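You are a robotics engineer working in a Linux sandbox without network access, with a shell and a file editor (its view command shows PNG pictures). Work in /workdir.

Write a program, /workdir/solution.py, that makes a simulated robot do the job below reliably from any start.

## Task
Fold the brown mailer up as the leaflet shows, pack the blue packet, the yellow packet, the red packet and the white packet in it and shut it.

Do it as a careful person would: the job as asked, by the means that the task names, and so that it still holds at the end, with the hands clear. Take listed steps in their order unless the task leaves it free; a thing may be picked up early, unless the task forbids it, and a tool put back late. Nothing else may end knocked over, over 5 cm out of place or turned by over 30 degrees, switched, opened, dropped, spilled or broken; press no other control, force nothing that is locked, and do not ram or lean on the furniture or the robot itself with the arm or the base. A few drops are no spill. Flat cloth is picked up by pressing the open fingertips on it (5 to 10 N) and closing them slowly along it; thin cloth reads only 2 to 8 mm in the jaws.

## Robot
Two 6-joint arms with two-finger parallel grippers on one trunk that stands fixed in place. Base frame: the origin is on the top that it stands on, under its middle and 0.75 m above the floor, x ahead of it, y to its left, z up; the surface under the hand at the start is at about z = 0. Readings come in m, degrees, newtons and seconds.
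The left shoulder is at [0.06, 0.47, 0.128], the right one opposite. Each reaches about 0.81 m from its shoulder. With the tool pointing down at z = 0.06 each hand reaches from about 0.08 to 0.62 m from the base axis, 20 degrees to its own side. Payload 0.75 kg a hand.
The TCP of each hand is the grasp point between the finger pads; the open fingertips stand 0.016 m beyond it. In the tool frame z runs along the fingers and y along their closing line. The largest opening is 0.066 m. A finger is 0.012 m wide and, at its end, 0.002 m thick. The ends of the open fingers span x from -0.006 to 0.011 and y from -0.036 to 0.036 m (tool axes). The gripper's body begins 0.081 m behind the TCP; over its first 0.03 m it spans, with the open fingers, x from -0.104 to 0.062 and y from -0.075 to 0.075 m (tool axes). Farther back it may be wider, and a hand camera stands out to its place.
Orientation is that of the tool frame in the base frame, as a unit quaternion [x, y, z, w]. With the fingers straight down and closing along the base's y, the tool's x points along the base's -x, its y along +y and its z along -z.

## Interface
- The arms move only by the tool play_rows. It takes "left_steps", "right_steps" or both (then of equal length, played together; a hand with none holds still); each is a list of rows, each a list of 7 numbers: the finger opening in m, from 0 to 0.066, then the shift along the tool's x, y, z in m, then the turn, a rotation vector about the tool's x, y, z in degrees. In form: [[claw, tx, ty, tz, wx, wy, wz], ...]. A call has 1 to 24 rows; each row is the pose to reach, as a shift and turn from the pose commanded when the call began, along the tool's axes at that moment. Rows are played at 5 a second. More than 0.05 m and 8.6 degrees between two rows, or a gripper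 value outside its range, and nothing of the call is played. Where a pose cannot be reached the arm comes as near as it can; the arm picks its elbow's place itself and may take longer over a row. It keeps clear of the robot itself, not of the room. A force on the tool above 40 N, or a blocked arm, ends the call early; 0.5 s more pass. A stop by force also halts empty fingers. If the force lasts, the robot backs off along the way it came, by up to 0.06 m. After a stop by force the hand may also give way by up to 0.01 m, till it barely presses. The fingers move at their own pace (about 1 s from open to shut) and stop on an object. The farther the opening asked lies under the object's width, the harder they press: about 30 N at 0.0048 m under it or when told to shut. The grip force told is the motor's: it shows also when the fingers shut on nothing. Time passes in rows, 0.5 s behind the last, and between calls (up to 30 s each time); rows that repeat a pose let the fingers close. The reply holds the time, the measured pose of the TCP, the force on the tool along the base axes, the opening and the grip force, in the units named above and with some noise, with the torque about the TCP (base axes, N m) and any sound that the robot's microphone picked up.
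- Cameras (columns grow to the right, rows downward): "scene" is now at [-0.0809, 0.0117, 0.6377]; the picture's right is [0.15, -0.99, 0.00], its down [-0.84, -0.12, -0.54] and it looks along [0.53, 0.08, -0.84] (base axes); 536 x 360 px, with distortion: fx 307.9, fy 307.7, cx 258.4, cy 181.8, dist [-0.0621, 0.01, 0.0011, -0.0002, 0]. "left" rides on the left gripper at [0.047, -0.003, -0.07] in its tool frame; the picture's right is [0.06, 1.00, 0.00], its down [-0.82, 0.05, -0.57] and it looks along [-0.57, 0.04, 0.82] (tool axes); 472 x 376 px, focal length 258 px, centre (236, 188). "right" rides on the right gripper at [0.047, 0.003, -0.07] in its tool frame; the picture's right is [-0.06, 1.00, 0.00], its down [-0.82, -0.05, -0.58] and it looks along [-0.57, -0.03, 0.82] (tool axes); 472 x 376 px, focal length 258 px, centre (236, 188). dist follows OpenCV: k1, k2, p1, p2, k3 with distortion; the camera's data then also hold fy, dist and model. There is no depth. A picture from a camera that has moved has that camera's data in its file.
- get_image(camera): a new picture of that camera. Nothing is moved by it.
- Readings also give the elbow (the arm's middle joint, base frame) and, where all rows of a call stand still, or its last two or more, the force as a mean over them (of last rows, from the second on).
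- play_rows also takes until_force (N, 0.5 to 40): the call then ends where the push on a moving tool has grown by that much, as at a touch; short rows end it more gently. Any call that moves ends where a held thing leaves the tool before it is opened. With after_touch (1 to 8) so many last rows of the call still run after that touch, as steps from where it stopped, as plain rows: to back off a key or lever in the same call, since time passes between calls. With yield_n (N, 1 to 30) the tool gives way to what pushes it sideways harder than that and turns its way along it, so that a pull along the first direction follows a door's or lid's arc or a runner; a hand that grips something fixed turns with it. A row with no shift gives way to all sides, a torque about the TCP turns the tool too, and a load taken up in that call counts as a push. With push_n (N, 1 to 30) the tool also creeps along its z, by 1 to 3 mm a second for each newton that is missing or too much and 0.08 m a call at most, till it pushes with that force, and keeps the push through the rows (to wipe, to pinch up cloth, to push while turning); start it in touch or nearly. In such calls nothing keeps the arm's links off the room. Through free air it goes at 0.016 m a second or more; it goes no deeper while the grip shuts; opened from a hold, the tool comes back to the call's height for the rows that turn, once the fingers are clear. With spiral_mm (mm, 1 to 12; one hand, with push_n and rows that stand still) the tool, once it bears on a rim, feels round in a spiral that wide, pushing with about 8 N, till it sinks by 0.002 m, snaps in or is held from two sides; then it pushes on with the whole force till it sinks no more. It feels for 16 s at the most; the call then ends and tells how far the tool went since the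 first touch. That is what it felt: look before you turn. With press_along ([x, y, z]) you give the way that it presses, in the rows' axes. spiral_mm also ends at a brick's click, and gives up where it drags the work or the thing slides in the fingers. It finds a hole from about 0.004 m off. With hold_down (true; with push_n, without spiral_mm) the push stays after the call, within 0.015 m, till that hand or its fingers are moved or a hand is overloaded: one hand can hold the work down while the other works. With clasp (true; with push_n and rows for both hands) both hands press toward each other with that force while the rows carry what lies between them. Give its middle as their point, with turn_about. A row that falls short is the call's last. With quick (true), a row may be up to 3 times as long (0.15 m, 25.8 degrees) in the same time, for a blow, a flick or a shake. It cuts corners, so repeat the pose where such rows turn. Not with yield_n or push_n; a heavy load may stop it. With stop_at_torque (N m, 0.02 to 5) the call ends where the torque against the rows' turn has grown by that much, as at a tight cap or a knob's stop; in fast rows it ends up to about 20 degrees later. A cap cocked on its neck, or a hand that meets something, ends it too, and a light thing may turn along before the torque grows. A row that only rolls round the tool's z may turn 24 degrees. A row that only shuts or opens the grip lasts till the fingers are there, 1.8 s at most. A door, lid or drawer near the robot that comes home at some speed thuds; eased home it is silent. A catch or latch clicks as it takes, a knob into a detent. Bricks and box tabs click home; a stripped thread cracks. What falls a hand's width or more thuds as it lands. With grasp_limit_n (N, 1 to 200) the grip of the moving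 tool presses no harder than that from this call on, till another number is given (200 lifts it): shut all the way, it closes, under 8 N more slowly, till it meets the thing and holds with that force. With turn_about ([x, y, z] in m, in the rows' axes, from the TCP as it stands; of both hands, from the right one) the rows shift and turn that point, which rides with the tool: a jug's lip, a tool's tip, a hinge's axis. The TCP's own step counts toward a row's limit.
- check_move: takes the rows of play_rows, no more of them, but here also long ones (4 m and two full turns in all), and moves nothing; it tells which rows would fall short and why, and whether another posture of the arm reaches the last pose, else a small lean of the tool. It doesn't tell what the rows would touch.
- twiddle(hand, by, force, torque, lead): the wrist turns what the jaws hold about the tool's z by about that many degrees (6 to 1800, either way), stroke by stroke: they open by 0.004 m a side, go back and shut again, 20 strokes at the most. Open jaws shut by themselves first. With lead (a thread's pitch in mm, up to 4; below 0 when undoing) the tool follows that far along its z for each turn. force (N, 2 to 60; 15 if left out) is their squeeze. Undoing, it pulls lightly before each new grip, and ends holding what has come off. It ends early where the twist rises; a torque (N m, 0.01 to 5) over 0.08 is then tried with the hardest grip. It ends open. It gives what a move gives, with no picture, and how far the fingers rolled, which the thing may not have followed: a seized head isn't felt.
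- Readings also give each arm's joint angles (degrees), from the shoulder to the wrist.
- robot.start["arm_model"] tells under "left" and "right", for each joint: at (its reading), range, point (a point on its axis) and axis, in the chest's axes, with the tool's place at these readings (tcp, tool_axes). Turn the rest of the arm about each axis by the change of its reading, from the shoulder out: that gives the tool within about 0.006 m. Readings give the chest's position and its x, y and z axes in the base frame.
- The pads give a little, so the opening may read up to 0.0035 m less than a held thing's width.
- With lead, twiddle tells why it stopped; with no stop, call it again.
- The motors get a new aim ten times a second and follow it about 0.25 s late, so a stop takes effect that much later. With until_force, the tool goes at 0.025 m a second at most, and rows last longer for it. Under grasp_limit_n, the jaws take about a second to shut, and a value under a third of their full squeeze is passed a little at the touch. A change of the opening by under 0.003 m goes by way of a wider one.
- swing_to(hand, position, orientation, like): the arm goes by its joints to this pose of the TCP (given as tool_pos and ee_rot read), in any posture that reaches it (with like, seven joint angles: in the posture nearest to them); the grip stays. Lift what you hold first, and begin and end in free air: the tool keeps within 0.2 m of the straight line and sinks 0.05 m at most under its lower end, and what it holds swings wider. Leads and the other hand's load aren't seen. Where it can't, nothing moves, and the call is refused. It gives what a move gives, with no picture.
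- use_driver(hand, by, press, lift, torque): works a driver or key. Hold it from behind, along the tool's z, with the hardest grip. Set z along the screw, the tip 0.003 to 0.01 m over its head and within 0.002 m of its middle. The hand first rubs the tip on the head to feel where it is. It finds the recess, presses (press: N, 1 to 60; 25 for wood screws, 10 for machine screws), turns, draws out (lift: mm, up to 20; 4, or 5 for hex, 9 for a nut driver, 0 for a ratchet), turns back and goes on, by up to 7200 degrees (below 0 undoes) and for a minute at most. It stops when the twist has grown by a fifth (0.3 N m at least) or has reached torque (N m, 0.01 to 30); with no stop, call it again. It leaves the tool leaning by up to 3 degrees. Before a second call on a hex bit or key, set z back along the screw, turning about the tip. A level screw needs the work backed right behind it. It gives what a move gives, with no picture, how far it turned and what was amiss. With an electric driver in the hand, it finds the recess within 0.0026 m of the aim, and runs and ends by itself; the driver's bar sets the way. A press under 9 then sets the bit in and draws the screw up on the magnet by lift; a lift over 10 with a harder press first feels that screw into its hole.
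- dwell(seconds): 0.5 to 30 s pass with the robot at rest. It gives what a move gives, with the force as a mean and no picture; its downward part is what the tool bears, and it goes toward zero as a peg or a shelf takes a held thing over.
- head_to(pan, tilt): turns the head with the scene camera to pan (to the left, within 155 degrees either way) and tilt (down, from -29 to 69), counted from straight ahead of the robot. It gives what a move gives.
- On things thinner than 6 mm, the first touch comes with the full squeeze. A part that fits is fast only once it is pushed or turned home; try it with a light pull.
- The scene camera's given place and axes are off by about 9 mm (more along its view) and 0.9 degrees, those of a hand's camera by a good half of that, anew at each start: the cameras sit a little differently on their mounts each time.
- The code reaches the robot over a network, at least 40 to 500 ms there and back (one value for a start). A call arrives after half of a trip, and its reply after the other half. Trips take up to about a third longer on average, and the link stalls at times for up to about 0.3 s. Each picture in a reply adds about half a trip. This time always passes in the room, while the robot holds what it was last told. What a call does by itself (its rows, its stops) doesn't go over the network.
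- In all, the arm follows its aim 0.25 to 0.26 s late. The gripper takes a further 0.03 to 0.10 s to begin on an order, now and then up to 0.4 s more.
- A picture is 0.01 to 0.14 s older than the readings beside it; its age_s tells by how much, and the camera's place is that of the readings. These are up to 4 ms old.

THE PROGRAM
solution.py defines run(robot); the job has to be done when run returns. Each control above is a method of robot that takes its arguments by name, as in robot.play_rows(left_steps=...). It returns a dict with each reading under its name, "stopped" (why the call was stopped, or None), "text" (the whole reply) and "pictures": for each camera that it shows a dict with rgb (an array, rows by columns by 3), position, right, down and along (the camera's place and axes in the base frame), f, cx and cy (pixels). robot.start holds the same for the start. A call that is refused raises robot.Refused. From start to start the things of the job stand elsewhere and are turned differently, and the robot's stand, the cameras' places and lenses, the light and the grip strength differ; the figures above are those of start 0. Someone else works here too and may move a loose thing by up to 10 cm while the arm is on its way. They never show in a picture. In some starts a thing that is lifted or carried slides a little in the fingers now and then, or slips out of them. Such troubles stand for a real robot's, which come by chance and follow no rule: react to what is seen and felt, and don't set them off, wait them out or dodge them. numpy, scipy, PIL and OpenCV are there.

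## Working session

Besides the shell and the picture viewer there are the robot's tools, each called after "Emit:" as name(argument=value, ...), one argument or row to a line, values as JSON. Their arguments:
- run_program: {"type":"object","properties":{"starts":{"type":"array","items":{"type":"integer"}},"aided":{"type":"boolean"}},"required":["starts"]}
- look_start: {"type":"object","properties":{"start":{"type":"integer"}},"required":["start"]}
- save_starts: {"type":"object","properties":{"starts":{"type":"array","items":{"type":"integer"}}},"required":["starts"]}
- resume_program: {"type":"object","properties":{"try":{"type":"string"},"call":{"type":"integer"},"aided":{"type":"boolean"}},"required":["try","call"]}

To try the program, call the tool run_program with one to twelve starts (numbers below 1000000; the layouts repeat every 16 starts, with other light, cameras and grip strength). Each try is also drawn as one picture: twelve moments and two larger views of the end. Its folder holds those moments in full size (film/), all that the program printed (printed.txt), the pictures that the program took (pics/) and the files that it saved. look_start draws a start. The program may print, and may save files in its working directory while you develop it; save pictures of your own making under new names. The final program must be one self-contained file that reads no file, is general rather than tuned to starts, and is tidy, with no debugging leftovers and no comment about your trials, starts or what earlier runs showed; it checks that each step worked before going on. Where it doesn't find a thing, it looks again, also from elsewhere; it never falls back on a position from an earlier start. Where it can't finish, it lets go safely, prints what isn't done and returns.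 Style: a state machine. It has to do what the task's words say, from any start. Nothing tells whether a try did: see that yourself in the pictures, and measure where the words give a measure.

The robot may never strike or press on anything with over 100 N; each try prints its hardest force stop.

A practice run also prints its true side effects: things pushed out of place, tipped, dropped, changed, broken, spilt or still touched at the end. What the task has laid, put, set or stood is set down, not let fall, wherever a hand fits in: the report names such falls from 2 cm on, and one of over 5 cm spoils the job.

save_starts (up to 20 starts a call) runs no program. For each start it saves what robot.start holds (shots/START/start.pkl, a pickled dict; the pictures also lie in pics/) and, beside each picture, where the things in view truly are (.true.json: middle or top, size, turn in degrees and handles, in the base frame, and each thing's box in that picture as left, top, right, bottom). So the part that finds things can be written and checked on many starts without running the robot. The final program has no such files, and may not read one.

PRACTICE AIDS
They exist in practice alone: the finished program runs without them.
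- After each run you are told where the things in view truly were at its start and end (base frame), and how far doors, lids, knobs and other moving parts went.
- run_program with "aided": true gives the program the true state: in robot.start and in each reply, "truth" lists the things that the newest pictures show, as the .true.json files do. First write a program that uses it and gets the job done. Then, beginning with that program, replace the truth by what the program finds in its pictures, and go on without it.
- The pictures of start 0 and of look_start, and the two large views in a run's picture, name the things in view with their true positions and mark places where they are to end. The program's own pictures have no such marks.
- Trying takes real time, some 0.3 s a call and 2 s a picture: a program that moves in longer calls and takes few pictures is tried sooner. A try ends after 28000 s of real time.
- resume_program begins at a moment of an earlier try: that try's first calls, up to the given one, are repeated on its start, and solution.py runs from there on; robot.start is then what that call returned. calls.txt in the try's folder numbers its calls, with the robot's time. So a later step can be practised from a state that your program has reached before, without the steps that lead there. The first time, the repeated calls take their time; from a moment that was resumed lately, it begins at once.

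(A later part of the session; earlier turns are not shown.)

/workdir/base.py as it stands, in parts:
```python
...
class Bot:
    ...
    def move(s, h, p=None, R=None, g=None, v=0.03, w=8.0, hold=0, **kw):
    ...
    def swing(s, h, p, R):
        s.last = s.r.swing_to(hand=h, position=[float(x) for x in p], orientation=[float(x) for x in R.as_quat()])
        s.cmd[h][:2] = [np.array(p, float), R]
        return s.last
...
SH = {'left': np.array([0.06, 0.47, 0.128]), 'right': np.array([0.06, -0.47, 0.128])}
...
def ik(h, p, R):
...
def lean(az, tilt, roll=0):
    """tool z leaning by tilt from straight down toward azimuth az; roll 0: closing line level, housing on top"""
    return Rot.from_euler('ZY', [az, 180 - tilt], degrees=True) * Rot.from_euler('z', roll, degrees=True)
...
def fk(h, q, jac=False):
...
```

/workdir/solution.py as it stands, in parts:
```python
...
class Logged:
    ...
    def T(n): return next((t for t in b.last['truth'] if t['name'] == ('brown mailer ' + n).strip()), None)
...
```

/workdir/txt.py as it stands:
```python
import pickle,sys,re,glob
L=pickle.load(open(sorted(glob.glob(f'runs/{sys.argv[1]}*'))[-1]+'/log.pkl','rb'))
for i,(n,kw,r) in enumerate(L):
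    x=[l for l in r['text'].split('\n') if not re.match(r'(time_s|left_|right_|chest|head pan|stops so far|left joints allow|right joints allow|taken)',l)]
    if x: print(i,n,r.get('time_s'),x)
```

```bash
cd /workdir; ls -l --time-style=full-iso runs/00[7-9]*/{log.pkl,film.png}; cat runs/007*13/out.txt
```

```text
-rw-r--r-- 1 agent agent 1289921 1970-01-01 00:00:00.000000000 +0000 runs/007_start0/film.png
-rw-r--r-- 1 agent agent 4635781 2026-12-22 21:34:32.211562377 +0000 runs/007_start0/log.pkl
-rw-r--r-- 1 agent agent 1343778 1970-01-01 00:00:00.000000000 +0000 runs/007_start11/film.png
-rw-r--r-- 1 agent agent 4654487 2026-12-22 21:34:43.703561861 +0000 runs/007_start11/log.pkl
-rw-r--r-- 1 agent agent 1261791 1970-01-01 00:00:00.000000000 +0000 runs/007_start13/film.png
-rw-r--r-- 1 agent agent 4661186 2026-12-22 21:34:42.223561928 +0000 runs/007_start13/log.pkl
 r 5.7 [95 40 15] [96.4 38.3  8. ] [0.6, 1.4, 4.3] M[0.215, 0.248, 0.002] y-67.0 t0
 r 7.5 [95 40 -5] [93.4 41.1  6.5] [-3.5, -10.4, 14.9] M[0.215, 0.248, 0.002] y-67.0 t0
 r 8.6 [ 95  40 -10] [92.  42.1  6.5] [-7.1, -17.9, 17.9] M[0.215, 0.248, 0.002] y-67.0 t0
 r 9.9 [ 95  40 -15] [90.5 43.7  6.2] [-1.5, -7.9, 20.3] M[0.215, 0.248, 0.002] y-67.0 t0
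[ 90.62748563  -1.28650753   0.         135.0283125  -17.12535086
  53.63634434  34.71858918] -0.033
 l 14.0 [ -20 -142    8] [ -21.2 -141.6   11.5] [0.6, -2.1, 3.8] M[0.215, 0.248, 0.002] y-67.0 t0
 l 15.1 [ -20. -142.    6.] [ -20.7 -142.1    8.8] [-0.2, -0.9, 5.7] M[0.215, 0.248, 0.002] y-67.0 t0
 l 16.1 [ -20. -142.    5.] [ -21.3 -141.3    6.2] [0.2, -1.7, 4.7] M[0.215, 0.248, 0.002] y-67.0 t0
 l 17.2 [ -20. -142.    4.] [ -21.2 -141.7    4.9] [0.0, -1.6, 5.1] M[0.215, 0.248, 0.002] y-67.0 t0
 l 18.2 [ -20. -142.    2.] [ -20.5 -141.8    2.7] [0.0, -1.2, 4.8] M[0.215, 0.248, 0.002] y-67.0 t0
 l 19.3 [ -20. -142.    0.] [ -19.7 -142.3    1.2] [0.0, -0.3, 4.8] M[0.215, 0.249, 0.002] y-67.0 t0
 l 20.3 [ -20. -142.   -1.] [ -19.6 -142.6    1. ] [0.3, -2.2, 11.8] M[0.215, 0.249, 0.002] y-67.0 t0
 l 22.5 [ -20. -132.    0.] [ -19.5 -142.4    0.9] [-7.4, -8.4, 8.6] M[0.215, 0.249, 0.002] y-67.0 t0
 l 23.8 [ -20. -129.    0.] [ -19.6 -142.4    0.8] [-9.5, -6.8, 10.0] M[0.215, 0.249, 0.002] y-67.0 t0
 l 25.0 [ -20. -126.    0.] [ -19.7 -140.9    0.7] [-8.4, -8.7, 11.2] M[0.215, 0.249, 0.002] y-67.0 t0
 l 26.1 [ -20. -124.    0.] [ -19.5 -137.5    0.9] [-8.4, -8.4, 6.6] M[0.215, 0.249, 0.002] y-67.0 t0
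 l 28.0 [ -20. -123.    7.] [ -21.4 -125.5    1.6] [0.1, -10.4, -5.9] M[0.215, 0.249, 0.002] y-67.0 t0
 l 29.3 [ -20. -122.   13.] [ -24.1 -122.3    5.8] [-0.5, -4.3, -6.6] M[0.215, 0.249, 0.002] y-67.0 t0
 l 30.6 [ -20. -121.   19.] [ -25.6 -119.    11.3] [-0.2, -1.2, -7.8] M[0.215, 0.249, 0.002] y-67.0 t0
 l 31.8 [ -20. -119.   24.] [ -26.4 -117.8   15.9] [-0.6, -0.7, -7.7] M[0.215, 0.249, 0.002] y-67.0 t0
 l 33.1 [ -20. -116.   29.] [ -26.4 -114.7   21.2] [-0.6, -0.4, -7.6] M[0.215, 0.249, 0.002] y-67.0 t0
 l 34.3 [ -20. -113.   35.] [ -26.2 -111.7   26.6] [-0.8, -0.6, -8.0] M[0.215, 0.249, 0.002] y-67.0 t0
 l 35.6 [ -20. -109.   39.] [ -26.  -108.4   31.2] [0.0, -1.2, -8.0] M[0.215, 0.249, 0.002] y-67.0 t0
 l 36.9 [ -20. -105.   43.] [ -25.4 -104.    36.1] [-0.3, -0.2, -8.4] M[0.215, 0.249, 0.002] y-67.0 t0
 l 38.1 [ -20. -100.   47.] [-25.7 -99.5  40.3] [0.0, -0.2, -7.1] M[0.215, 0.249, 0.002] y-67.0 t0
 l 39.4 [-20. -95.  50.] [-25.8 -95.1  44.1] [0.8, -2.6, -7.8] M[0.215, 0.249, 0.002] y-67.0 t0
RELEASE l 41.3 [ -20. -118.   62.] [ -24.7 -115.2   55. ] [1.6, 2.2, -5.1] M[0.215, 0.249, 0.002] y-67.0 t0
RELEASE l 43.6 [ -20. -146.    8.] [ -20.3 -145.9    8.1] [0.6, -2.8, 4.8] M[0.215, 0.249, 0.002] y-67.0 t0
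 l 45.8 [ -20. -111.    7.] [ -21.1 -114.5    4. ] [-2.1, -8.6, -0.1] M[0.215, 0.249, 0.002] y-67.0 t0
 l 47.0 [ -20. -110.   26.] [ -26.3 -108.3   18.4] [0.3, 0.5, -8.3] M[0.215, 0.249, 0.002] y-67.0 t0
 l 48.3 [ -20. -102.   36.] [ -27.1 -101.7   28.8] [-0.1, -0.6, -7.5] M[0.215, 0.249, 0.002] y-67.0 t0
 l 49.6 [-20. -92.  44.] [-27.7 -91.1  36.8] [-0.2, -0.4, -8.0] M[0.215, 0.249, 0.002] y-67.0 t0
RELEASE l 50.6 [ -20. -109.   43.] [ -26.9 -107.9   39.7] [0.2, 7.9, -2.1] M[0.215, 0.249, 0.002] y-67.0 t0
RELEASE l 51.8 [ -20. -126.    9.] [ -23.9 -127.2    9. ] [0.1, -1.3, 4.7] M[0.215, 0.249, 0.002] y-67.0 t0
 l 53.1 [ -20. -111.    7.] [ -23.1 -112.6    5.1] [-0.7, -5.5, 1.0] M[0.215, 0.249, 0.002] y-67.0 t0
 l 54.4 [ -20. -110.   26.] [ -26.4 -107.8   17.7] [0.8, -0.2, -7.8] M[0.215, 0.249, 0.002] y-67.0 t0
 l 55.6 [ -20. -102.   36.] [ -26.2 -101.7   28.8] [-1.0, -0.3, -8.8] M[0.215, 0.249, 0.002] y-67.0 t0
 l 56.9 [-20. -92.  44.] [-25.9 -91.2  38. ] [-0.3, -0.1, -7.0] M[0.215, 0.249, 0.002] y-67.0 t0
 l 58.1 [-20. -79.  49.] [-24.3 -80.   43.1] [0.6, -3.2, -7.0] M[0.215, 0.249, 0.002] y-67.0 t0
 l 59.4 [-20. -66.  51.] [-23.9 -68.   45.8] [1.8, -7.3, -1.8] M[0.215, 0.249, 0.002] y-67.0 t0
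RELEASE l 60.8 [ -20. -109.   43.] [ -25.4 -106.6   40.5] [0.7, 9.1, -1.6] M[0.215, 0.249, 0.002] y-67.0 t0
RELEASE l 62.1 [ -20. -126.    9.] [ -20.1 -124.    10. ] [-0.2, -2.2, 4.3] M[0.215, 0.249, 0.002] y-67.0 t0
 l 63.4 [ -20. -111.    7.] [ -21.4 -109.9    5. ] [0.0, -6.3, 1.1] M[0.215, 0.249, 0.002] y-67.0 t0
 l 64.6 [ -20. -110.   26.] [ -25.9 -106.9   20. ] [-0.3, -0.1, -8.7] M[0.215, 0.249, 0.002] y-67.0 t0
 l 65.9 [ -20. -102.   36.] [-26.  -99.8  29.8] [0.4, 0.0, -8.7] M[0.215, 0.249, 0.002] y-67.0 t0
 l 67.1 [-20. -92.  44.] [-26.6 -89.9  36.6] [0.4, -0.8, -7.9] M[0.215, 0.249, 0.002] y-67.0 t0
 l 68.4 [-20. -79.  49.] [-26.1 -79.1  42.6] [-0.4, 0.9, -7.0] M[0.215, 0.249, 0.002] y-67.0 t0
 l 69.7 [-20. -66.  51.] [-25.5 -67.2  45.1] [0.1, -4.8, -4.4] M[0.215, 0.249, 0.002] y-67.0 t0
 l 70.9 [-20. -54.  49.] [-22.3 -54.6  45.6] [2.6, -8.9, -1.2] M[0.215, 0.249, 0.002] y-67.0 t0
 l 72.2 [-20. -42.  44.] [-19.8 -42.9  43.8] [-0.2, -2.2, 4.9] M[0.215, 0.249, 0.002] y-67.0 t0
RELEASE l 73.8 [ -20. -109.   43.] [ -23.7 -107.3   39.9] [-0.6, 7.8, -2.0] M[0.215, 0.249, 0.002] y-67.0 t0
RELEASE l 75.1 [ -20. -126.    9.] [ -21.9 -125.2   10. ] [0.9, -1.4, 4.4] M[0.215, 0.249, 0.002] y-67.0 t0
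M[0.215, 0.249, 0.002] y-67.0 t0
```

```bash
cd /workdir
cat base.py > solution.py; cat >> solution.py <<'EOF'

def both(b, goals, hold=0, v=0.03):
    n = 1
    for h, (p, R) in goals.items():
        n = max(n, int(np.ceil(max(np.linalg.norm(p - b.cmd[h][0]) / v, np.degrees((b.cmd[h][1].inv() * R).magnitude()) / 8))))
    kw = {}
    for h, (p, R) in goals.items():
        p0, R0_, g = b.cmd[h]; d = np.r_[R0_.inv().apply(p - p0), np.degrees((R0_.inv() * R).as_rotvec())]
        kw[h + '_steps'] = [[float(x) for x in [g, *(d * min(1, k / n))]] for k in range(1, n + 1 + hold)]
    chk = b.r.check_move(**kw)
    if 'short' in chk['text']: print('SKIP', chk['text'][:300]); return
    b.last = b.r.play_rows(**kw)
    for h, (p, R) in goals.items(): b.cmd[h][:2] = [p, R]

def main(robot):
    b = Bot(robot)
    import sys; sys.stdout = open('out.txt', 'w', buffering=1)
    rng = np.random.default_rng(int(robot.start['pictures']['scene']['f'] * 10))
    b.move('right', [0.3, -0.35, 0.3])
    b.swing('right', [0.22, -0.05, 0.2], lean(70, 20, 0))
    b.swing('left', [0.28, 0.3, 0.2], lean(-40, 0, 0))
    for k in range(14):
        rl = [0, 60, 120, 60, 0, -60, -120, -60][k % 8]
        G = {'left': (np.array([0.27, 0.27, 0.14]) + rng.uniform(-1, 1, 3) * [.06, .06, .05], Rot.from_rotvec([*rng.uniform(-15, 15, 2), 0], degrees=True) * lean(-40, 0, rl)),
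             'right': (np.array([0.22, 0.02, 0.12]) + rng.uniform(-1, 1, 3) * [.04, .04, .04], Rot.from_rotvec([*rng.uniform(-12, 12, 2), 0], degrees=True) * lean(70, 15, rl))}
        both(b, G)
        robot.get_image(camera='left'); robot.get_image(camera='right')
        for j in range(3):
            both(b, {h: (p + rng.uniform(-1, 1, 3) * 0.02, Rot.from_rotvec(rng.uniform(-4, 4, 3), degrees=True) * R) for h, (p, R) in G.items()}, v=0.01)
    print(robot.check_move(right_steps=[[0.06, 0, 0, 0.01, 0, 0, 0]]))
EOF
```

```text
(no output)
```

Emit:
run_program(
  starts=[0,11,16,27],
  aided=true,
)

```text
start 0: the program ran to its end; ended at 94 s after 144 calls; force stops 0; side effects: none; picture: runs/008_start0/film.png
truly, at the start (base frame, m): brown mailer middle [0.141, 0.218, 0.002], turned -96.0 degrees; blue packet middle [0.536, 0.188, 0.008], turned -158.0 degrees; brown mailer inside top [0.145, 0.217, 0.003], turned -96.0 degrees; yellow packet middle [0.277, -0.032, 0.008], turned -87.0 degrees; red packet middle [0.482, 0.345, 0.008], turned 49.0 degrees; white packet middle [0.112, -0.126, 0.008], turned -33.0 degrees; leaflet middle [0.494, -0.56, 0.133], turned -90.0 degrees; large grey hook middle [0.301, -0.376, 0.005], turned -10.0 degrees; brown mailer left back ear middle [0.251, 0.342, 0.002], turned to 0.0 degrees (shut 90.0, open 0.0); brown mailer left lid wing middle [0.348, 0.319, 0.002], turned to 0.0 degrees (shut 90.0, open 0.0); brown mailer left wall top middle [0.158, 0.392, 0.002], turned to 0.0 degrees (shut 90.0, open 0.0); brown mailer left outer wall middle [0.155, 0.357, 0.002], turned to 0.0 degrees (shut 90.0, open 0.0); brown mailer left inner wall middle [0.162, 0.426, 0.002], turned to 0.0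 degrees (shut 90.0, open 0.0); white neck cover middle [0.275, -0.26, 0.007], turned -78.0 degrees; brown mailer back wall middle [0.239, 0.208, 0.002], turned to -0.0 degrees (shut 90.0, open 0.0); brown mailer lid middle [0.335, 0.199, 0.002], turned to -0.0 degrees (shut 90.0, open 0.0)
truly, at the end (base frame, m): brown mailer middle [0.141, 0.218, 0.002], turned -96.0 degrees; blue packet middle [0.536, 0.188, 0.008], turned -158.0 degrees; brown mailer inside top [0.145, 0.217, 0.003], turned -96.0 degrees; yellow packet middle [0.277, -0.032, 0.008], turned -87.0 degrees; red packet middle [0.482, 0.345, 0.008], turned 49.0 degrees; white packet middle [0.112, -0.126, 0.008], turned -33.0 degrees; brown mailer back wall middle [0.239, 0.208, 0.002], turned to -0.0 degrees (shut 90.0, open 0.0); brown mailer right inner wall middle [0.121, 0.009, 0.002], turned to 0.0 degrees (shut 90.0, open 0.0); brown mailer right back ear middle [0.225, 0.074, 0.002], turned to 0.0 degrees (shut 90.0, open 0.0); brown mailer right wall top middle [0.124, 0.044, 0.002], turned to 0.0 degrees (shut 90.0, open 0.0); brown mailer lid middle [0.335, 0.199, 0.002], turned to -0.0 degrees (shut 90.0, open 0.0); brown mailer right outer wall middle [0.128, 0.078, 0.002], turned to 0.0 degrees (shut 90.0, open 0.0); brown mailer left back ear middle [0.251, 0.342, 0.002], turned to 0.0 degrees (shut 90.0, open 0.0); brown mailer right lid wing middle [0.325, 0.079, 0.002], turned to 0.0 degrees (shut 90.0, open 0.0); brown mailer left lid wing middle [0.348, 0.319, 0.002], turned to 0.0 degrees (shut 90.0, open 0.0); brown mailer left outer wall middle [0.155, 0.357, 0.002], turned to 0.0 degrees (shut 90.0, open 0.0)
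truly, parts that move: brown mailer left back ear turns from 90 (shut) to 0 (open) degrees: 0 at the start, 0 to 0 on the way, 0 at the end; brown mailer left lid wing turns from 90 (shut) to 0 (open) degrees: 0 at the start, 0 to 0 on the way, 0 at the end; brown mailer left wall top turns from 90 (shut) to 0 (open) degrees: 0 at the start, 0 to 0 on the way, 0 at the end; brown mailer left outer wall turns from 90 (shut) to 0 (open) degrees: 0 at the start, 0 to 0 on the way, 0 at the end; brown mailer left inner wall turns from 90 (shut) to 0 (open) degrees: 0 at the start, 0 to 0 on the way, 0 at the end; brown mailer back wall turns from 90 (shut) to 0 (open) degrees: -0 at the start, -0 to -0 on the way, -0 at the end; brown mailer lid turns from 90 (shut) to 0 (open) degrees: -0 at the start, -0 to -0 on the way, -0 at the end; brown mailer right inner wall turns from 90 (shut) to 0 (open) degrees: 0 at the start, 0 to 0 on the way, 0 at the end

start 11: the program ran to its end; ended at 131 s after 144 calls; force stops 0; side effects: none; picture: runs/008_start11/film.png
truly, at the start (base frame, m): brown mailer middle [0.165, 0.229, 0.002], turned -85.0 degrees; blue packet middle [0.563, 0.28, 0.008], turned 70.0 degrees; brown mailer inside top [0.169, 0.229, 0.003], turned -85.0 degrees; yellow packet middle [0.333, -0.043, 0.008], turned -66.0 degrees; red packet middle [0.482, 0.286, 0.011], turned -107.0 degrees; white packet middle [0.323, 0.052, 0.008], turned 69.0 degrees; leaflet middle [0.494, -0.56, 0.133], turned -90.0 degrees; large grey hook middle [0.301, -0.376, 0.005], turned -10.0 degrees; white neck cover middle [0.275, -0.26, 0.007], turned -78.0 degrees; black grip pad middle [0.195, -0.305, 0.004], turned -105.0 degrees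; white hanger frame middle [0.157, -0.56, 0.01], turned -90.0 degrees; small grey hook middle [0.28, -0.708, 0.006], turned 10.0 degrees; brown mailer left lid wing middle [0.351, 0.365, 0.002], turned to 0.0 degrees (shut 90.0, open 0.0); brown mailer left back ear middle [0.251, 0.371, 0.002], turned to 0.0 degrees (shut 90.0, open 0.0); wide steel spring middle [0.2, -0.235, 0.01], turned -70.0 degrees; teal dryer arm middle [0.475, 0.548, 0.008], turned -173.0 degrees
truly, at the end (base frame, m): brown mailer middle [0.165, 0.229, 0.002], turned -85.0 degrees; blue packet middle [0.563, 0.28, 0.008], turned 70.0 degrees; brown mailer inside top [0.169, 0.229, 0.003], turned -85.0 degrees; yellow packet middle [0.333, -0.043, 0.008], turned -66.0 degrees; red packet middle [0.482, 0.286, 0.011], turned -107.0 degrees; white packet middle [0.323, 0.052, 0.008], turned 69.0 degrees; brown mailer right inner wall middle [0.182, 0.02, 0.002], turned to 0.0 degrees (shut 90.0, open 0.0); brown mailer right wall top middle [0.179, 0.054, 0.002], turned to 0.0 degrees (shut 90.0, open 0.0); brown mailer left lid wing middle [0.351, 0.365, 0.002], turned to 0.0 degrees (shut 90.0, open 0.0); brown mailer right outer wall middle [0.176, 0.089, 0.002], turned to 0.0 degrees (shut 90.0, open 0.0); brown mailer lid middle [0.359, 0.244, 0.002], turned to -0.0 degrees (shut 90.0, open 0.0); brown mailer left back ear middle [0.251, 0.371, 0.002], turned to 0.0 degrees (shut 90.0, open 0.0); brown mailer right back ear middle [0.272, 0.102, 0.002], turned to 0.0 degrees (shut 90.0, open 0.0); brown mailer back wall middle [0.263, 0.236, 0.002], turned to -0.0 degrees (shut 90.0, open 0.0); brown mailer right front ear middle [0.079, 0.086, 0.002], turned to -0.0 degrees (shut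 90.0, open 0.0); brown mailer tuck flap middle [0.451, 0.252, 0.002], turned to -0.0 degrees (shut 90.0, open 0.0)
truly, parts that move: brown mailer left lid wing turns from 90 (shut) to 0 (open) degrees: 0 at the start, 0 to 0 on the way, 0 at the end; brown mailer left back ear turns from 90 (shut) to 0 (open) degrees: 0 at the start, 0 to 0 on the way, 0 at the end; brown mailer left inner wall turns from 90 (shut) to 0 (open) degrees: 0 at the start, 0 to 0 on the way, 0 at the end; brown mailer right inner wall turns from 90 (shut) to 0 (open) degrees: 0 at the start, 0 to 0 on the way, 0 at the end; brown mailer right wall top turns from 90 (shut) to 0 (open) degrees: 0 at the start, 0 to 0 on the way, 0 at the end; brown mailer right outer wall turns from 90 (shut) to 0 (open) degrees: 0 at the start, 0 to 0 on the way, 0 at the end; brown mailer right back ear turns from 90 (shut) to 0 (open) degrees: 0 at the start, 0 to 0 on the way, 0 at the end; brown mailer right front ear turns from 90 (shut) to 0 (open) degrees: -0 at the start, -0 to -0 on the way, -0 at the end

start 16: the program ran to its end; ended at 110 s after 144 calls; force stops 0; side effects: none; picture: runs/008_start16/film.png
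truly, at the start (base frame, m): brown mailer middle [0.141, 0.218, 0.002], turned -96.0 degrees; blue packet middle [0.536, 0.188, 0.008], turned -158.0 degrees; brown mailer inside top [0.145, 0.217, 0.003], turned -96.0 degrees; yellow packet middle [0.277, -0.032, 0.008], turned -87.0 degrees; red packet middle [0.482, 0.345, 0.008], turned 49.0 degrees; white packet middle [0.112, -0.126, 0.008], turned -33.0 degrees; leaflet middle [0.494, -0.56, 0.133], turned -90.0 degrees; large grey hook middle [0.301, -0.376, 0.005], turned -10.0 degrees; teal dryer arm middle [0.475, 0.548, 0.008], turned -173.0 degrees; brown mailer left lid wing middle [0.348, 0.319, 0.002], turned to 0.0 degrees (shut 90.0, open 0.0); brown mailer left back ear middle [0.251, 0.342, 0.002], turned to 0.0 degrees (shut 90.0, open 0.0); white neck cover middle [0.275, -0.26, 0.007], turned -78.0 degrees; brown mailer left inner wall middle [0.162, 0.426, 0.002], turned to 0.0 degrees (shut 90.0, open 0.0); black grip pad middle [0.195, -0.305, 0.004], turned -105.0 degrees; brown mailer left wall top middle [0.158, 0.392, 0.002], turned to 0.0 degrees (shut 90.0, open 0.0); white hanger frame middle [0.157, -0.56, 0.01], turned -90.0 degrees
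truly, at the end (base frame, m): brown mailer middle [0.141, 0.218, 0.002], turned -96.0 degrees; blue packet middle [0.536, 0.188, 0.008], turned -158.0 degrees; brown mailer inside top [0.145, 0.217, 0.003], turned -96.0 degrees; yellow packet middle [0.277, -0.032, 0.008], turned -87.0 degrees; red packet middle [0.482, 0.345, 0.008], turned 49.0 degrees; white packet middle [0.112, -0.126, 0.008], turned -33.0 degrees; brown mailer right back ear middle [0.225, 0.074, 0.002], turned to 0.0 degrees (shut 90.0, open 0.0); brown mailer right wall top middle [0.124, 0.044, 0.002], turned to 0.0 degrees (shut 90.0, open 0.0); brown mailer right inner wall middle [0.121, 0.009, 0.002], turned to 0.0 degrees (shut 90.0, open 0.0); brown mailer right outer wall middle [0.128, 0.078, 0.002], turned to 0.0 degrees (shut 90.0, open 0.0); brown mailer right lid wing middle [0.325, 0.079, 0.002], turned to 0.0 degrees (shut 90.0, open 0.0); brown mailer left back ear middle [0.251, 0.342, 0.002], turned to 0.0 degrees (shut 90.0, open 0.0); brown mailer left lid wing middle [0.348, 0.319, 0.002], turned to 0.0 degrees (shut 90.0, open 0.0); brown mailer back wall middle [0.239, 0.208, 0.002], turned to -0.0 degrees (shut 90.0, open 0.0); brown mailer right front ear middle [0.032, 0.093, 0.002], turned to -0.0 degrees (shut 90.0, open 0.0); brown mailer lid middle [0.335, 0.199, 0.002], turned to -0.0 degrees (shut 90.0, open 0.0)
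truly, parts that move: brown mailer left lid wing turns from 90 (shut) to 0 (open) degrees: 0 at the start, 0 to 0 on the way, 0 at the end; brown mailer left back ear turns from 90 (shut) to 0 (open) degrees: 0 at the start, 0 to 0 on the way, 0 at the end; brown mailer left inner wall turns from 90 (shut) to 0 (open) degrees: 0 at the start, 0 to 0 on the way, 0 at the end; brown mailer left wall top turns from 90 (shut) to 0 (open) degrees: 0 at the start, 0 to 0 on the way, 0 at the end; brown mailer left outer wall turns from 90 (shut) to 0 (open) degrees: 0 at the start, 0 to 0 on the way, 0 at the end; brown mailer right inner wall turns from 90 (shut) to 0 (open) degrees: 0 at the start, 0 to 0 on the way, 0 at the end; brown mailer right back ear turns from 90 (shut) to 0 (open) degrees: 0 at the start, 0 to 0 on the way, 0 at the end; brown mailer right wall top turns from 90 (shut) to 0 (open) degrees: 0 at the start, 0 to 0 on the way, 0 at the end

start 27: the program ran to its end; ended at 95 s after 144 calls; force stops 0; side effects: none; picture: runs/008_start27/film.png
truly, at the start (base frame, m): brown mailer middle [0.165, 0.229, 0.002], turned -85.0 degrees; blue packet middle [0.563, 0.28, 0.008], turned 70.0 degrees; brown mailer inside top [0.169, 0.229, 0.003], turned -85.0 degrees; yellow packet middle [0.333, -0.043, 0.008], turned -66.0 degrees; red packet middle [0.482, 0.286, 0.011], turned -107.0 degrees; white packet middle [0.323, 0.052, 0.008], turned 69.0 degrees; brown mailer right back ear middle [0.272, 0.102, 0.002], turned to 0.0 degrees (shut 90.0, open 0.0); brown mailer right inner wall middle [0.182, 0.02, 0.002], turned to 0.0 degrees (shut 90.0, open 0.0); brown mailer right wall top middle [0.179, 0.054,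 0.002], turned to 0.0 degrees (shut 90.0, open 0.0); brown mailer right outer wall middle [0.176, 0.089, 0.002], turned to 0.0 degrees (shut 90.0, open 0.0); brown mailer right lid wing middle [0.37, 0.124, 0.002], turned to 0.0 degrees (shut 90.0, open 0.0); brown mailer left lid wing middle [0.351, 0.364, 0.002], turned to 0.0 degrees (shut 90.0, open 0.0); brown mailer left back ear middle [0.251, 0.371, 0.002], turned to 0.0 degrees (shut 90.0, open 0.0); leaflet middle [0.527, -0.111, 0.133], turned -92.0 degrees; brown mailer right front ear middle [0.079, 0.086, 0.002], turned to -0.0 degrees (shut 90.0, open 0.0); brown mailer back wall middle [0.263, 0.236, 0.002], turned to -0.0 degrees (shut 90.0, open 0.0)
truly, at the end (base frame, m): brown mailer middle [0.165, 0.229, 0.002], turned -85.0 degrees; blue packet middle [0.563, 0.28, 0.008], turned 70.0 degrees; brown mailer inside top [0.169, 0.229, 0.003], turned -85.0 degrees; yellow packet middle [0.333, -0.043, 0.008], turned -66.0 degrees; red packet middle [0.482, 0.286, 0.011], turned -107.0 degrees; white packet middle [0.323, 0.052, 0.008], turned 69.0 degrees; brown mailer right inner wall middle [0.182, 0.02, 0.002], turned to 0.0 degrees (shut 90.0, open 0.0); brown mailer right wall top middle [0.179, 0.054, 0.002], turned to 0.0 degrees (shut 90.0, open 0.0); brown mailer right outer wall middle [0.176, 0.089, 0.002], turned to 0.0 degrees (shut 90.0, open 0.0); brown mailer right back ear middle [0.272, 0.102, 0.002], turned to 0.0 degrees (shut 90.0, open 0.0); brown mailer left back ear middle [0.251, 0.371, 0.002], turned to 0.0 degrees (shut 90.0, open 0.0); brown mailer left outer wall middle [0.154, 0.368, 0.002], turned to 0.0 degrees (shut 90.0, open 0.0); brown mailer right front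 ear middle [0.079, 0.086, 0.002], turned to -0.0 degrees (shut 90.0, open 0.0); brown mailer back wall middle [0.263, 0.236, 0.002], turned to -0.0 degrees (shut 90.0, open 0.0); brown mailer left wall top middle [0.151, 0.403, 0.002], turned to 0.0 degrees (shut 90.0, open 0.0); brown mailer right lid wing middle [0.37, 0.124, 0.002], turned to 0.0 degrees (shut 90.0, open 0.0)
truly, parts that move: brown mailer right back ear turns from 90 (shut) to 0 (open) degrees: 0 at the start, 0 to 0 on the way, 0 at the end; brown mailer right inner wall turns from 90 (shut) to 0 (open) degrees: 0 at the start, 0 to 0 on the way, 0 at the end; brown mailer right wall top turns from 90 (shut) to 0 (open) degrees: 0 at the start, 0 to 0 on the way, 0 at the end; brown mailer right outer wall turns from 90 (shut) to 0 (open) degrees: 0 at the start, 0 to 0 on the way, 0 at the end; brown mailer right lid wing turns from 90 (shut) to 0 (open) degrees: 0 at the start, 0 to 0 on the way, 0 at the end; brown mailer left lid wing turns from 90 (shut) to 0 (open) degrees: 0 at the start, 0 to 0 on the way, 0 at the end; brown mailer left back ear turns from 90 (shut) to 0 (open) degrees: 0 at the start, 0 to 0 on the way, 0 at the end; brown mailer right front ear turns from 90 (shut) to 0 (open) degrees: -0 at the start, -0 to -0 on the way, -0 at the end
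```

```bash
cd /workdir; cut -c1-400 runs/008*/out.txt | head; python3 txt.py 008_start0 | head -3
cat > plot.py <<'EOF'
import numpy as np, cv2
def scatter(panels, out='v/m.png', cols=3, W=500, H=330):
    img=np.full((H*((len(panels)+cols-1)//cols),W*cols,3),255,np.uint8)
    C=[(200,0,0),(0,0,200),(0,150,0),(0,140,200),(150,0,150),(0,0,0),(150,150,0),(120,120,120)]
    for k,(t,ser) in enumerate(panels):
        A=np.vstack([np.c_[x,y] for x,y in ser]); lo,hi=A.min(0),A.max(0)+1e-9; ox,oy=k%cols*W,k//cols*H
        f=lambda x,y:(int(ox+20+(x-lo[0])/(hi[0]-lo[0])*(W-40)),int(oy+H-15-(y-lo[1])/(hi[1]-lo[1])*(H-45)))
        cv2.rectangle(img,f(*lo),f(*hi),(180,180,180))
        if lo[0]<0<hi[0]: cv2.line(img,f(0,lo[1]),f(0,hi[1]),(200,200,200))
        if lo[1]<0<hi[1]: cv2.line(img,f(lo[0],0),f(hi[0],0),(200,200,200))
        cv2.putText(img,'%s x[%.3g,%.3g] y[%.3g,%.3g]'%(t,lo[0],hi[0],lo[1],hi[1]),(ox+10,oy+18),0,.45,(0,0,0))
        for j,(x,y) in enumerate(ser):
            for a,b in zip(x,y): cv2.circle(img,f(a,b),2,C[j%8],-1)
    cv2.imwrite(out,img)
EOF
cat > an1.py <<'EOF'
from base import *
from plot import scatter
import glob
np.set_printoptions(suppress=True,precision=2,linewidth=200)
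I=[0,1,3,4,5,6]
def data(f,h):
    L=pickle.load(open(f,'rb')); o=[]
    p,R=np.array(L[0][2][h+'_tool_pos']),Rot.from_quat(L[0][2][h+'_ee_rot'])
    for n,kw,r in L:
        if n=='swing_to' and kw['hand']==h: p,R=np.array(kw['position']),Rot.from_quat(kw['orientation'])
        elif n=='play_rows' and h+'_steps' in kw:
            x=kw[h+'_steps'][-1]; p=p+R.apply(x[1:4]); R=R*Rot.from_rotvec(x[4:],degrees=True)
        else: continue
        qc=ik(h,p,R); qm=np.array(r[h+'_joint angles'])
        J=fk(h,qm,True); tau=J.T@np.r_[r[h+'_force'],r[h+'_wrist_torque']]
        o.append(np.r_[qm[I],(qm-qc)[I],tau])
    return np.array(o)
if __name__=='__main__':
    D=[data(f,h) for h in SH for f in sorted(glob.glob('runs/008*/log.pkl'))]
    scatter([('err-tau j%d'%j,[(d[:,6+j],d[:,12+j]) for d in D]) for j in range(6)]+[('n-err j%d'%j,[(np.arange(len(d)),d[:,6+j]) for d in D]) for j in range(6)])
EOF
python3 an1.py
```

```text
{'stopped': None, 'text': 'every row is in reach', 'every row is in reach': '', 'truth': [{'name': 'brown mailer', 'centre': [0.141, 0.218, 0.002], 'size': [0.216, 0.133, 0.003], 'yaw': -96.0, 'tilt': 0, 'foot_top_z': [0.0, 0.003]}, {'name': 'blue packet', 'centre': [0.536, 0.188, 0.008], 'size': [0.065, 0.042, 0.016], 'yaw': -158.0, 'tilt': 0, 'foot_top_z': [0.0, 0.016]}, {'name': 'brown mailer i
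{'stopped': None, 'text': 'every row is in reach', 'every row is in reach': '', 'truth': [{'name': 'brown mailer', 'centre': [0.165, 0.229, 0.002], 'size': [0.216, 0.133, 0.003], 'yaw': -85.0, 'tilt': 0, 'foot_top_z': [0.0, 0.003]}, {'name': 'blue packet', 'centre': [0.563, 0.28, 0.008], 'size': [0.065, 0.042, 0.016], 'yaw': 70.0, 'tilt': 0, 'foot_top_z': [0.0, 0.016]}, {'name': 'brown mailer insi
{'stopped': None, 'text': 'every row is in reach', 'every row is in reach': '', 'truth': [{'name': 'brown mailer', 'centre': [0.141, 0.218, 0.002], 'size': [0.216, 0.133, 0.003], 'yaw': -96.0, 'tilt': 0, 'foot_top_z': [0.0, 0.003]}, {'name': 'blue packet', 'centre': [0.536, 0.188, 0.008], 'size': [0.065, 0.042, 0.016], 'yaw': -158.0, 'tilt': 0, 'foot_top_z': [0.0, 0.016]}, {'name': 'brown mailer i
{'stopped': None, 'text': 'every row is in reach', 'every row is in reach': '', 'truth': [{'name': 'brown mailer', 'centre': [0.165, 0.229, 0.002], 'size': [0.216, 0.133, 0.003], 'yaw': -85.0, 'tilt': 0, 'foot_top_z': [0.0, 0.003]}, {'name': 'blue packet', 'centre': [0.563, 0.28, 0.008], 'size': [0.065, 0.042, 0.016], 'yaw': 70.0, 'tilt': 0, 'foot_top_z': [0.0, 0.016]}, {'name': 'brown mailer insi
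4 check_move None ['every row is in reach']
8 check_move None ['every row is in reach']
10 check_move None ['every row is in reach']
```

View /workdir/v/m.png

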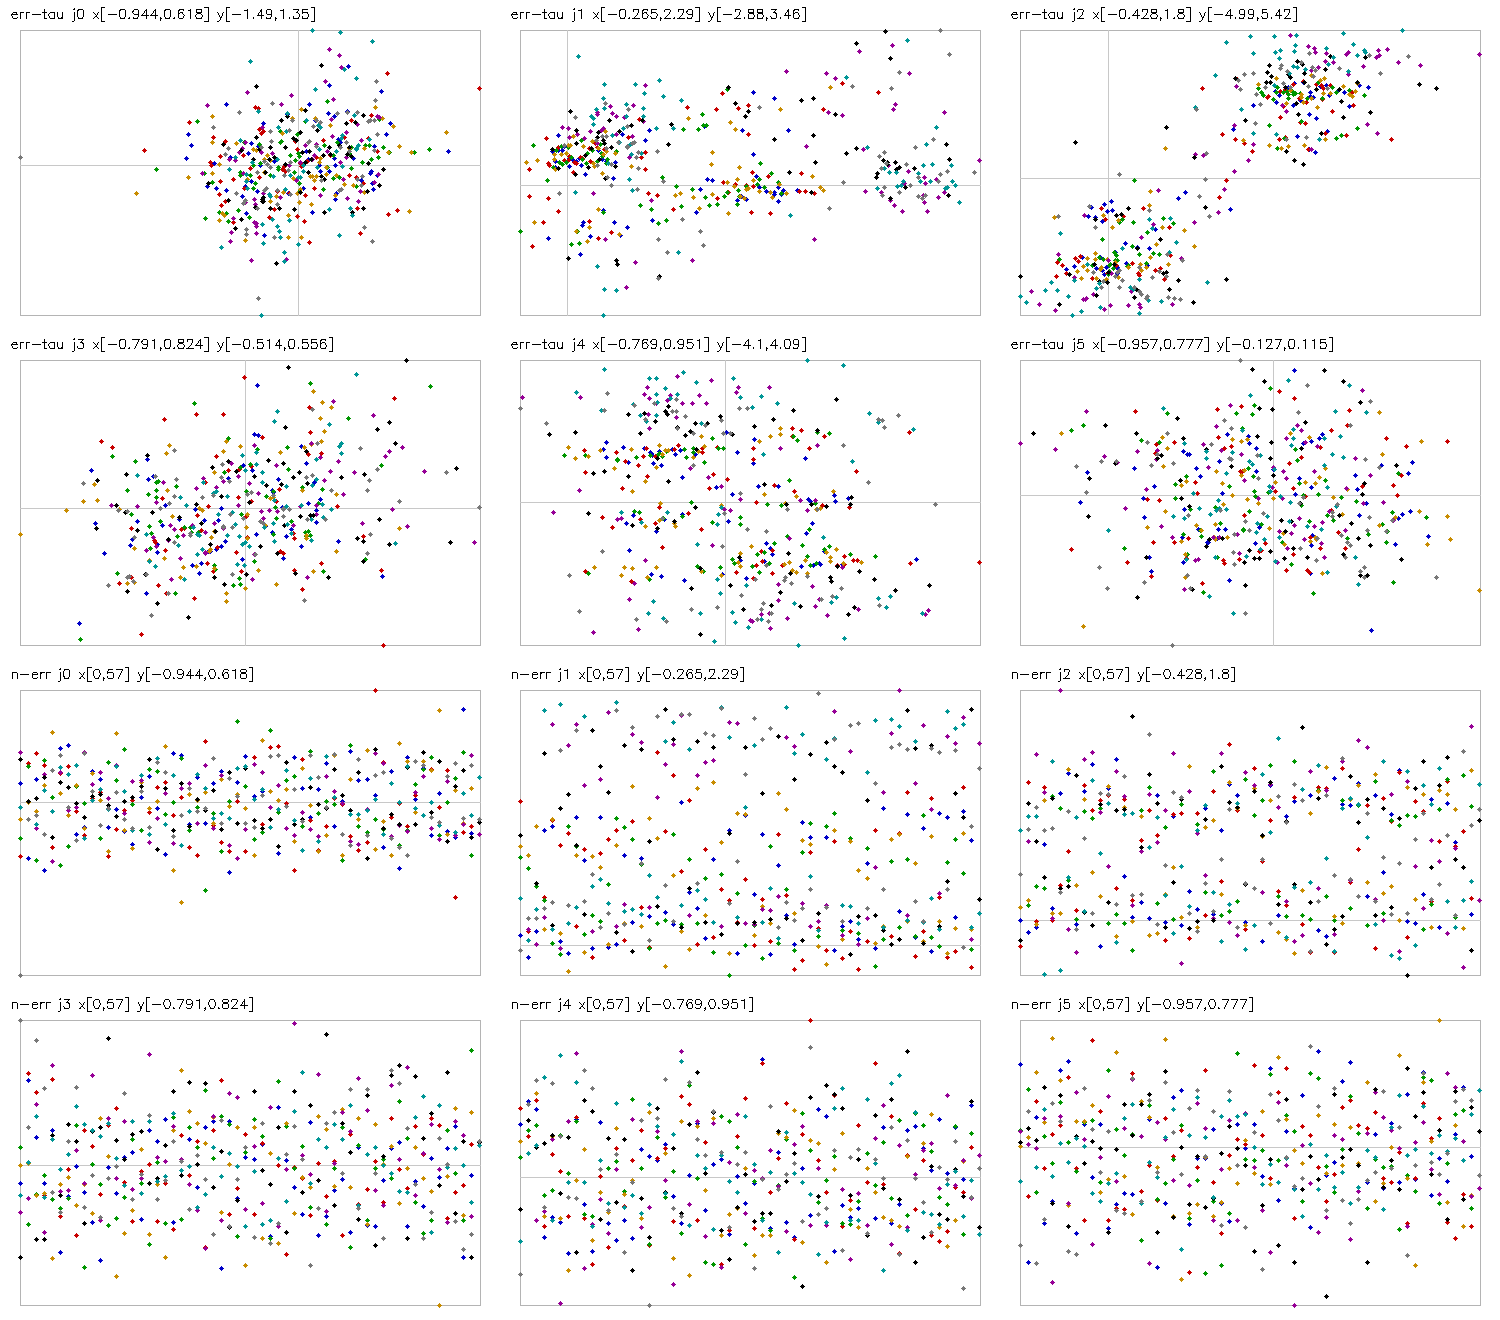

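```bash
cd /workdir; cat > an2.py <<'EOF'
from an1 import *
D=[(h,data(f,h)) for h in SH for f in sorted(glob.glob('runs/008*/log.pkl'))]
def feats(h,q):
    J=fk(h,q,True); p,R=fk(h,q); 
    r=np.radians
    e=np.sin(r(q[1]+11.22)); f=np.cos(r(q[1]+q[2]-90))
    t=[np.cross(R.apply([0,0,1]),[0,0,-1])@J[3:,j] for j in range(6)]
    x=[np.cross(R.apply([1,0,0]),[0,0,-1])@J[3:,j] for j in range(6)]
    return [[[1],[1,e,f,t[1]],[1,f,t[2]],[1,t[3],x[3]],[1,t[4],x[4]],[1,x[5]]][j] for j in range(6)]
P=[]
for j in range(6):
    X=[];Y=[];S=[];DQ=[];G=[]
    for k,(h,d) in enumerate(D):
        for i in range(2,len(d)):
            X.append(feats(h,d[i,:6])[j]);Y.append(d[i,6+j]);DQ.append(d[i,j]-d[i-1,j]);G.append(k)
    X,Y,DQ,G=map(np.array,(X,Y,DQ,G)); ok=abs(DQ)>1; res=Y*0
    for s in (1,-1):
        m=ok&(DQ*s>0); c=np.linalg.lstsq(X[m],Y[m],rcond=None)[0]; res[DQ*s>=0]=(Y-X@c)[DQ*s>=0]
        print(j,s,c,'rms %.2f'%res[m].std(),np.array([res[m&(G==k)].mean() for k in range(8)]))
    P.append(('dq-res j%d'%j,[(np.clip(DQ[G==k],-10,10),res[G==k] if j in (1,2) else Y[G==k]) for k in range(8)]))
    P.append(('q-res j%d'%j,[(D[k][1][2:,j][ok[G==k]],res[G==k][ok[G==k]]) for k in (0,4)]))
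scatter(P,cols=4,W=400,H=260)
L=pickle.load(open('runs/008_start0/log.pkl','rb'))
E=np.array([ik('left',r['left_tool_pos'],Rot.from_quat(r['left_ee_rot']))-r['left_joint angles'] for n,k,r in L if n=='play_rows']); print(E.mean(0),E.std(0))
print([ (n,list(r.keys())) for n,k,r in L if n=='get_image'][0])
EOF
python3 an2.py
```

```text
0 1 [-0.13] rms 0.12 [-0.03  0.02 -0.06 -0.01 -0.01  0.05  0.06 -0.  ]
0 -1 [0.15] rms 0.13 [ 0.05 -0.04 -0.    0.04 -0.01 -0.03 -0.03  0.03]
1 1 [-0.78  0.28  0.87 -0.02] rms 0.14 [ 0.01 -0.04  0.02  0.   -0.05 -0.03  0.04  0.03]
1 -1 [0.22 1.45 0.8  0.29] rms 0.27 [-0.12  0.03 -0.03  0.11  0.01 -0.05  0.07 -0.04]
2 1 [-0.49  0.58  0.05] rms 0.22 [ 0.02 -0.    0.03 -0.05 -0.08  0.07 -0.1   0.07]
2 -1 [0.03 0.98 0.09] rms 0.22 [ 0.03 -0.03 -0.02  0.05  0.09 -0.02 -0.04 -0.08]
3 1 [-0.19  0.51 -0.07] rms 0.18 [-0.03 -0.01  0.02 -0.07 -0.    0.03  0.08 -0.03]
3 -1 [ 0.17  0.51 -0.09] rms 0.17 [-0.08 -0.01 -0.   -0.06  0.07  0.07 -0.03  0.05]
4 1 [-0.26  0.15  0.  ] rms 0.19 [ 0.02 -0.02  0.02 -0.05 -0.02 -0.01  0.04  0.03]
4 -1 [ 0.2   0.19 -0.11] rms 0.23 [-0.04  0.06 -0.01  0.02 -0.02  0.03 -0.02 -0.01]
5 1 [-0.3  -0.04] rms 0.23 [-0.01  0.03  0.01  0.02 -0.07 -0.04  0.13 -0.06]
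5 -1 [ 0.18 -0.18] rms 0.21 [ 0.09 -0.03 -0.07  0.08 -0.01 -0.03 -0.06  0.07]
[ 0.01  0.    0.    0.   -0.   -0.02  0.07] [0.05 0.04 0.   0.05 0.06 0.06 0.09]
('get_image', ['stopped', 'text', 'taken', 'truth', 'pictures'])
```

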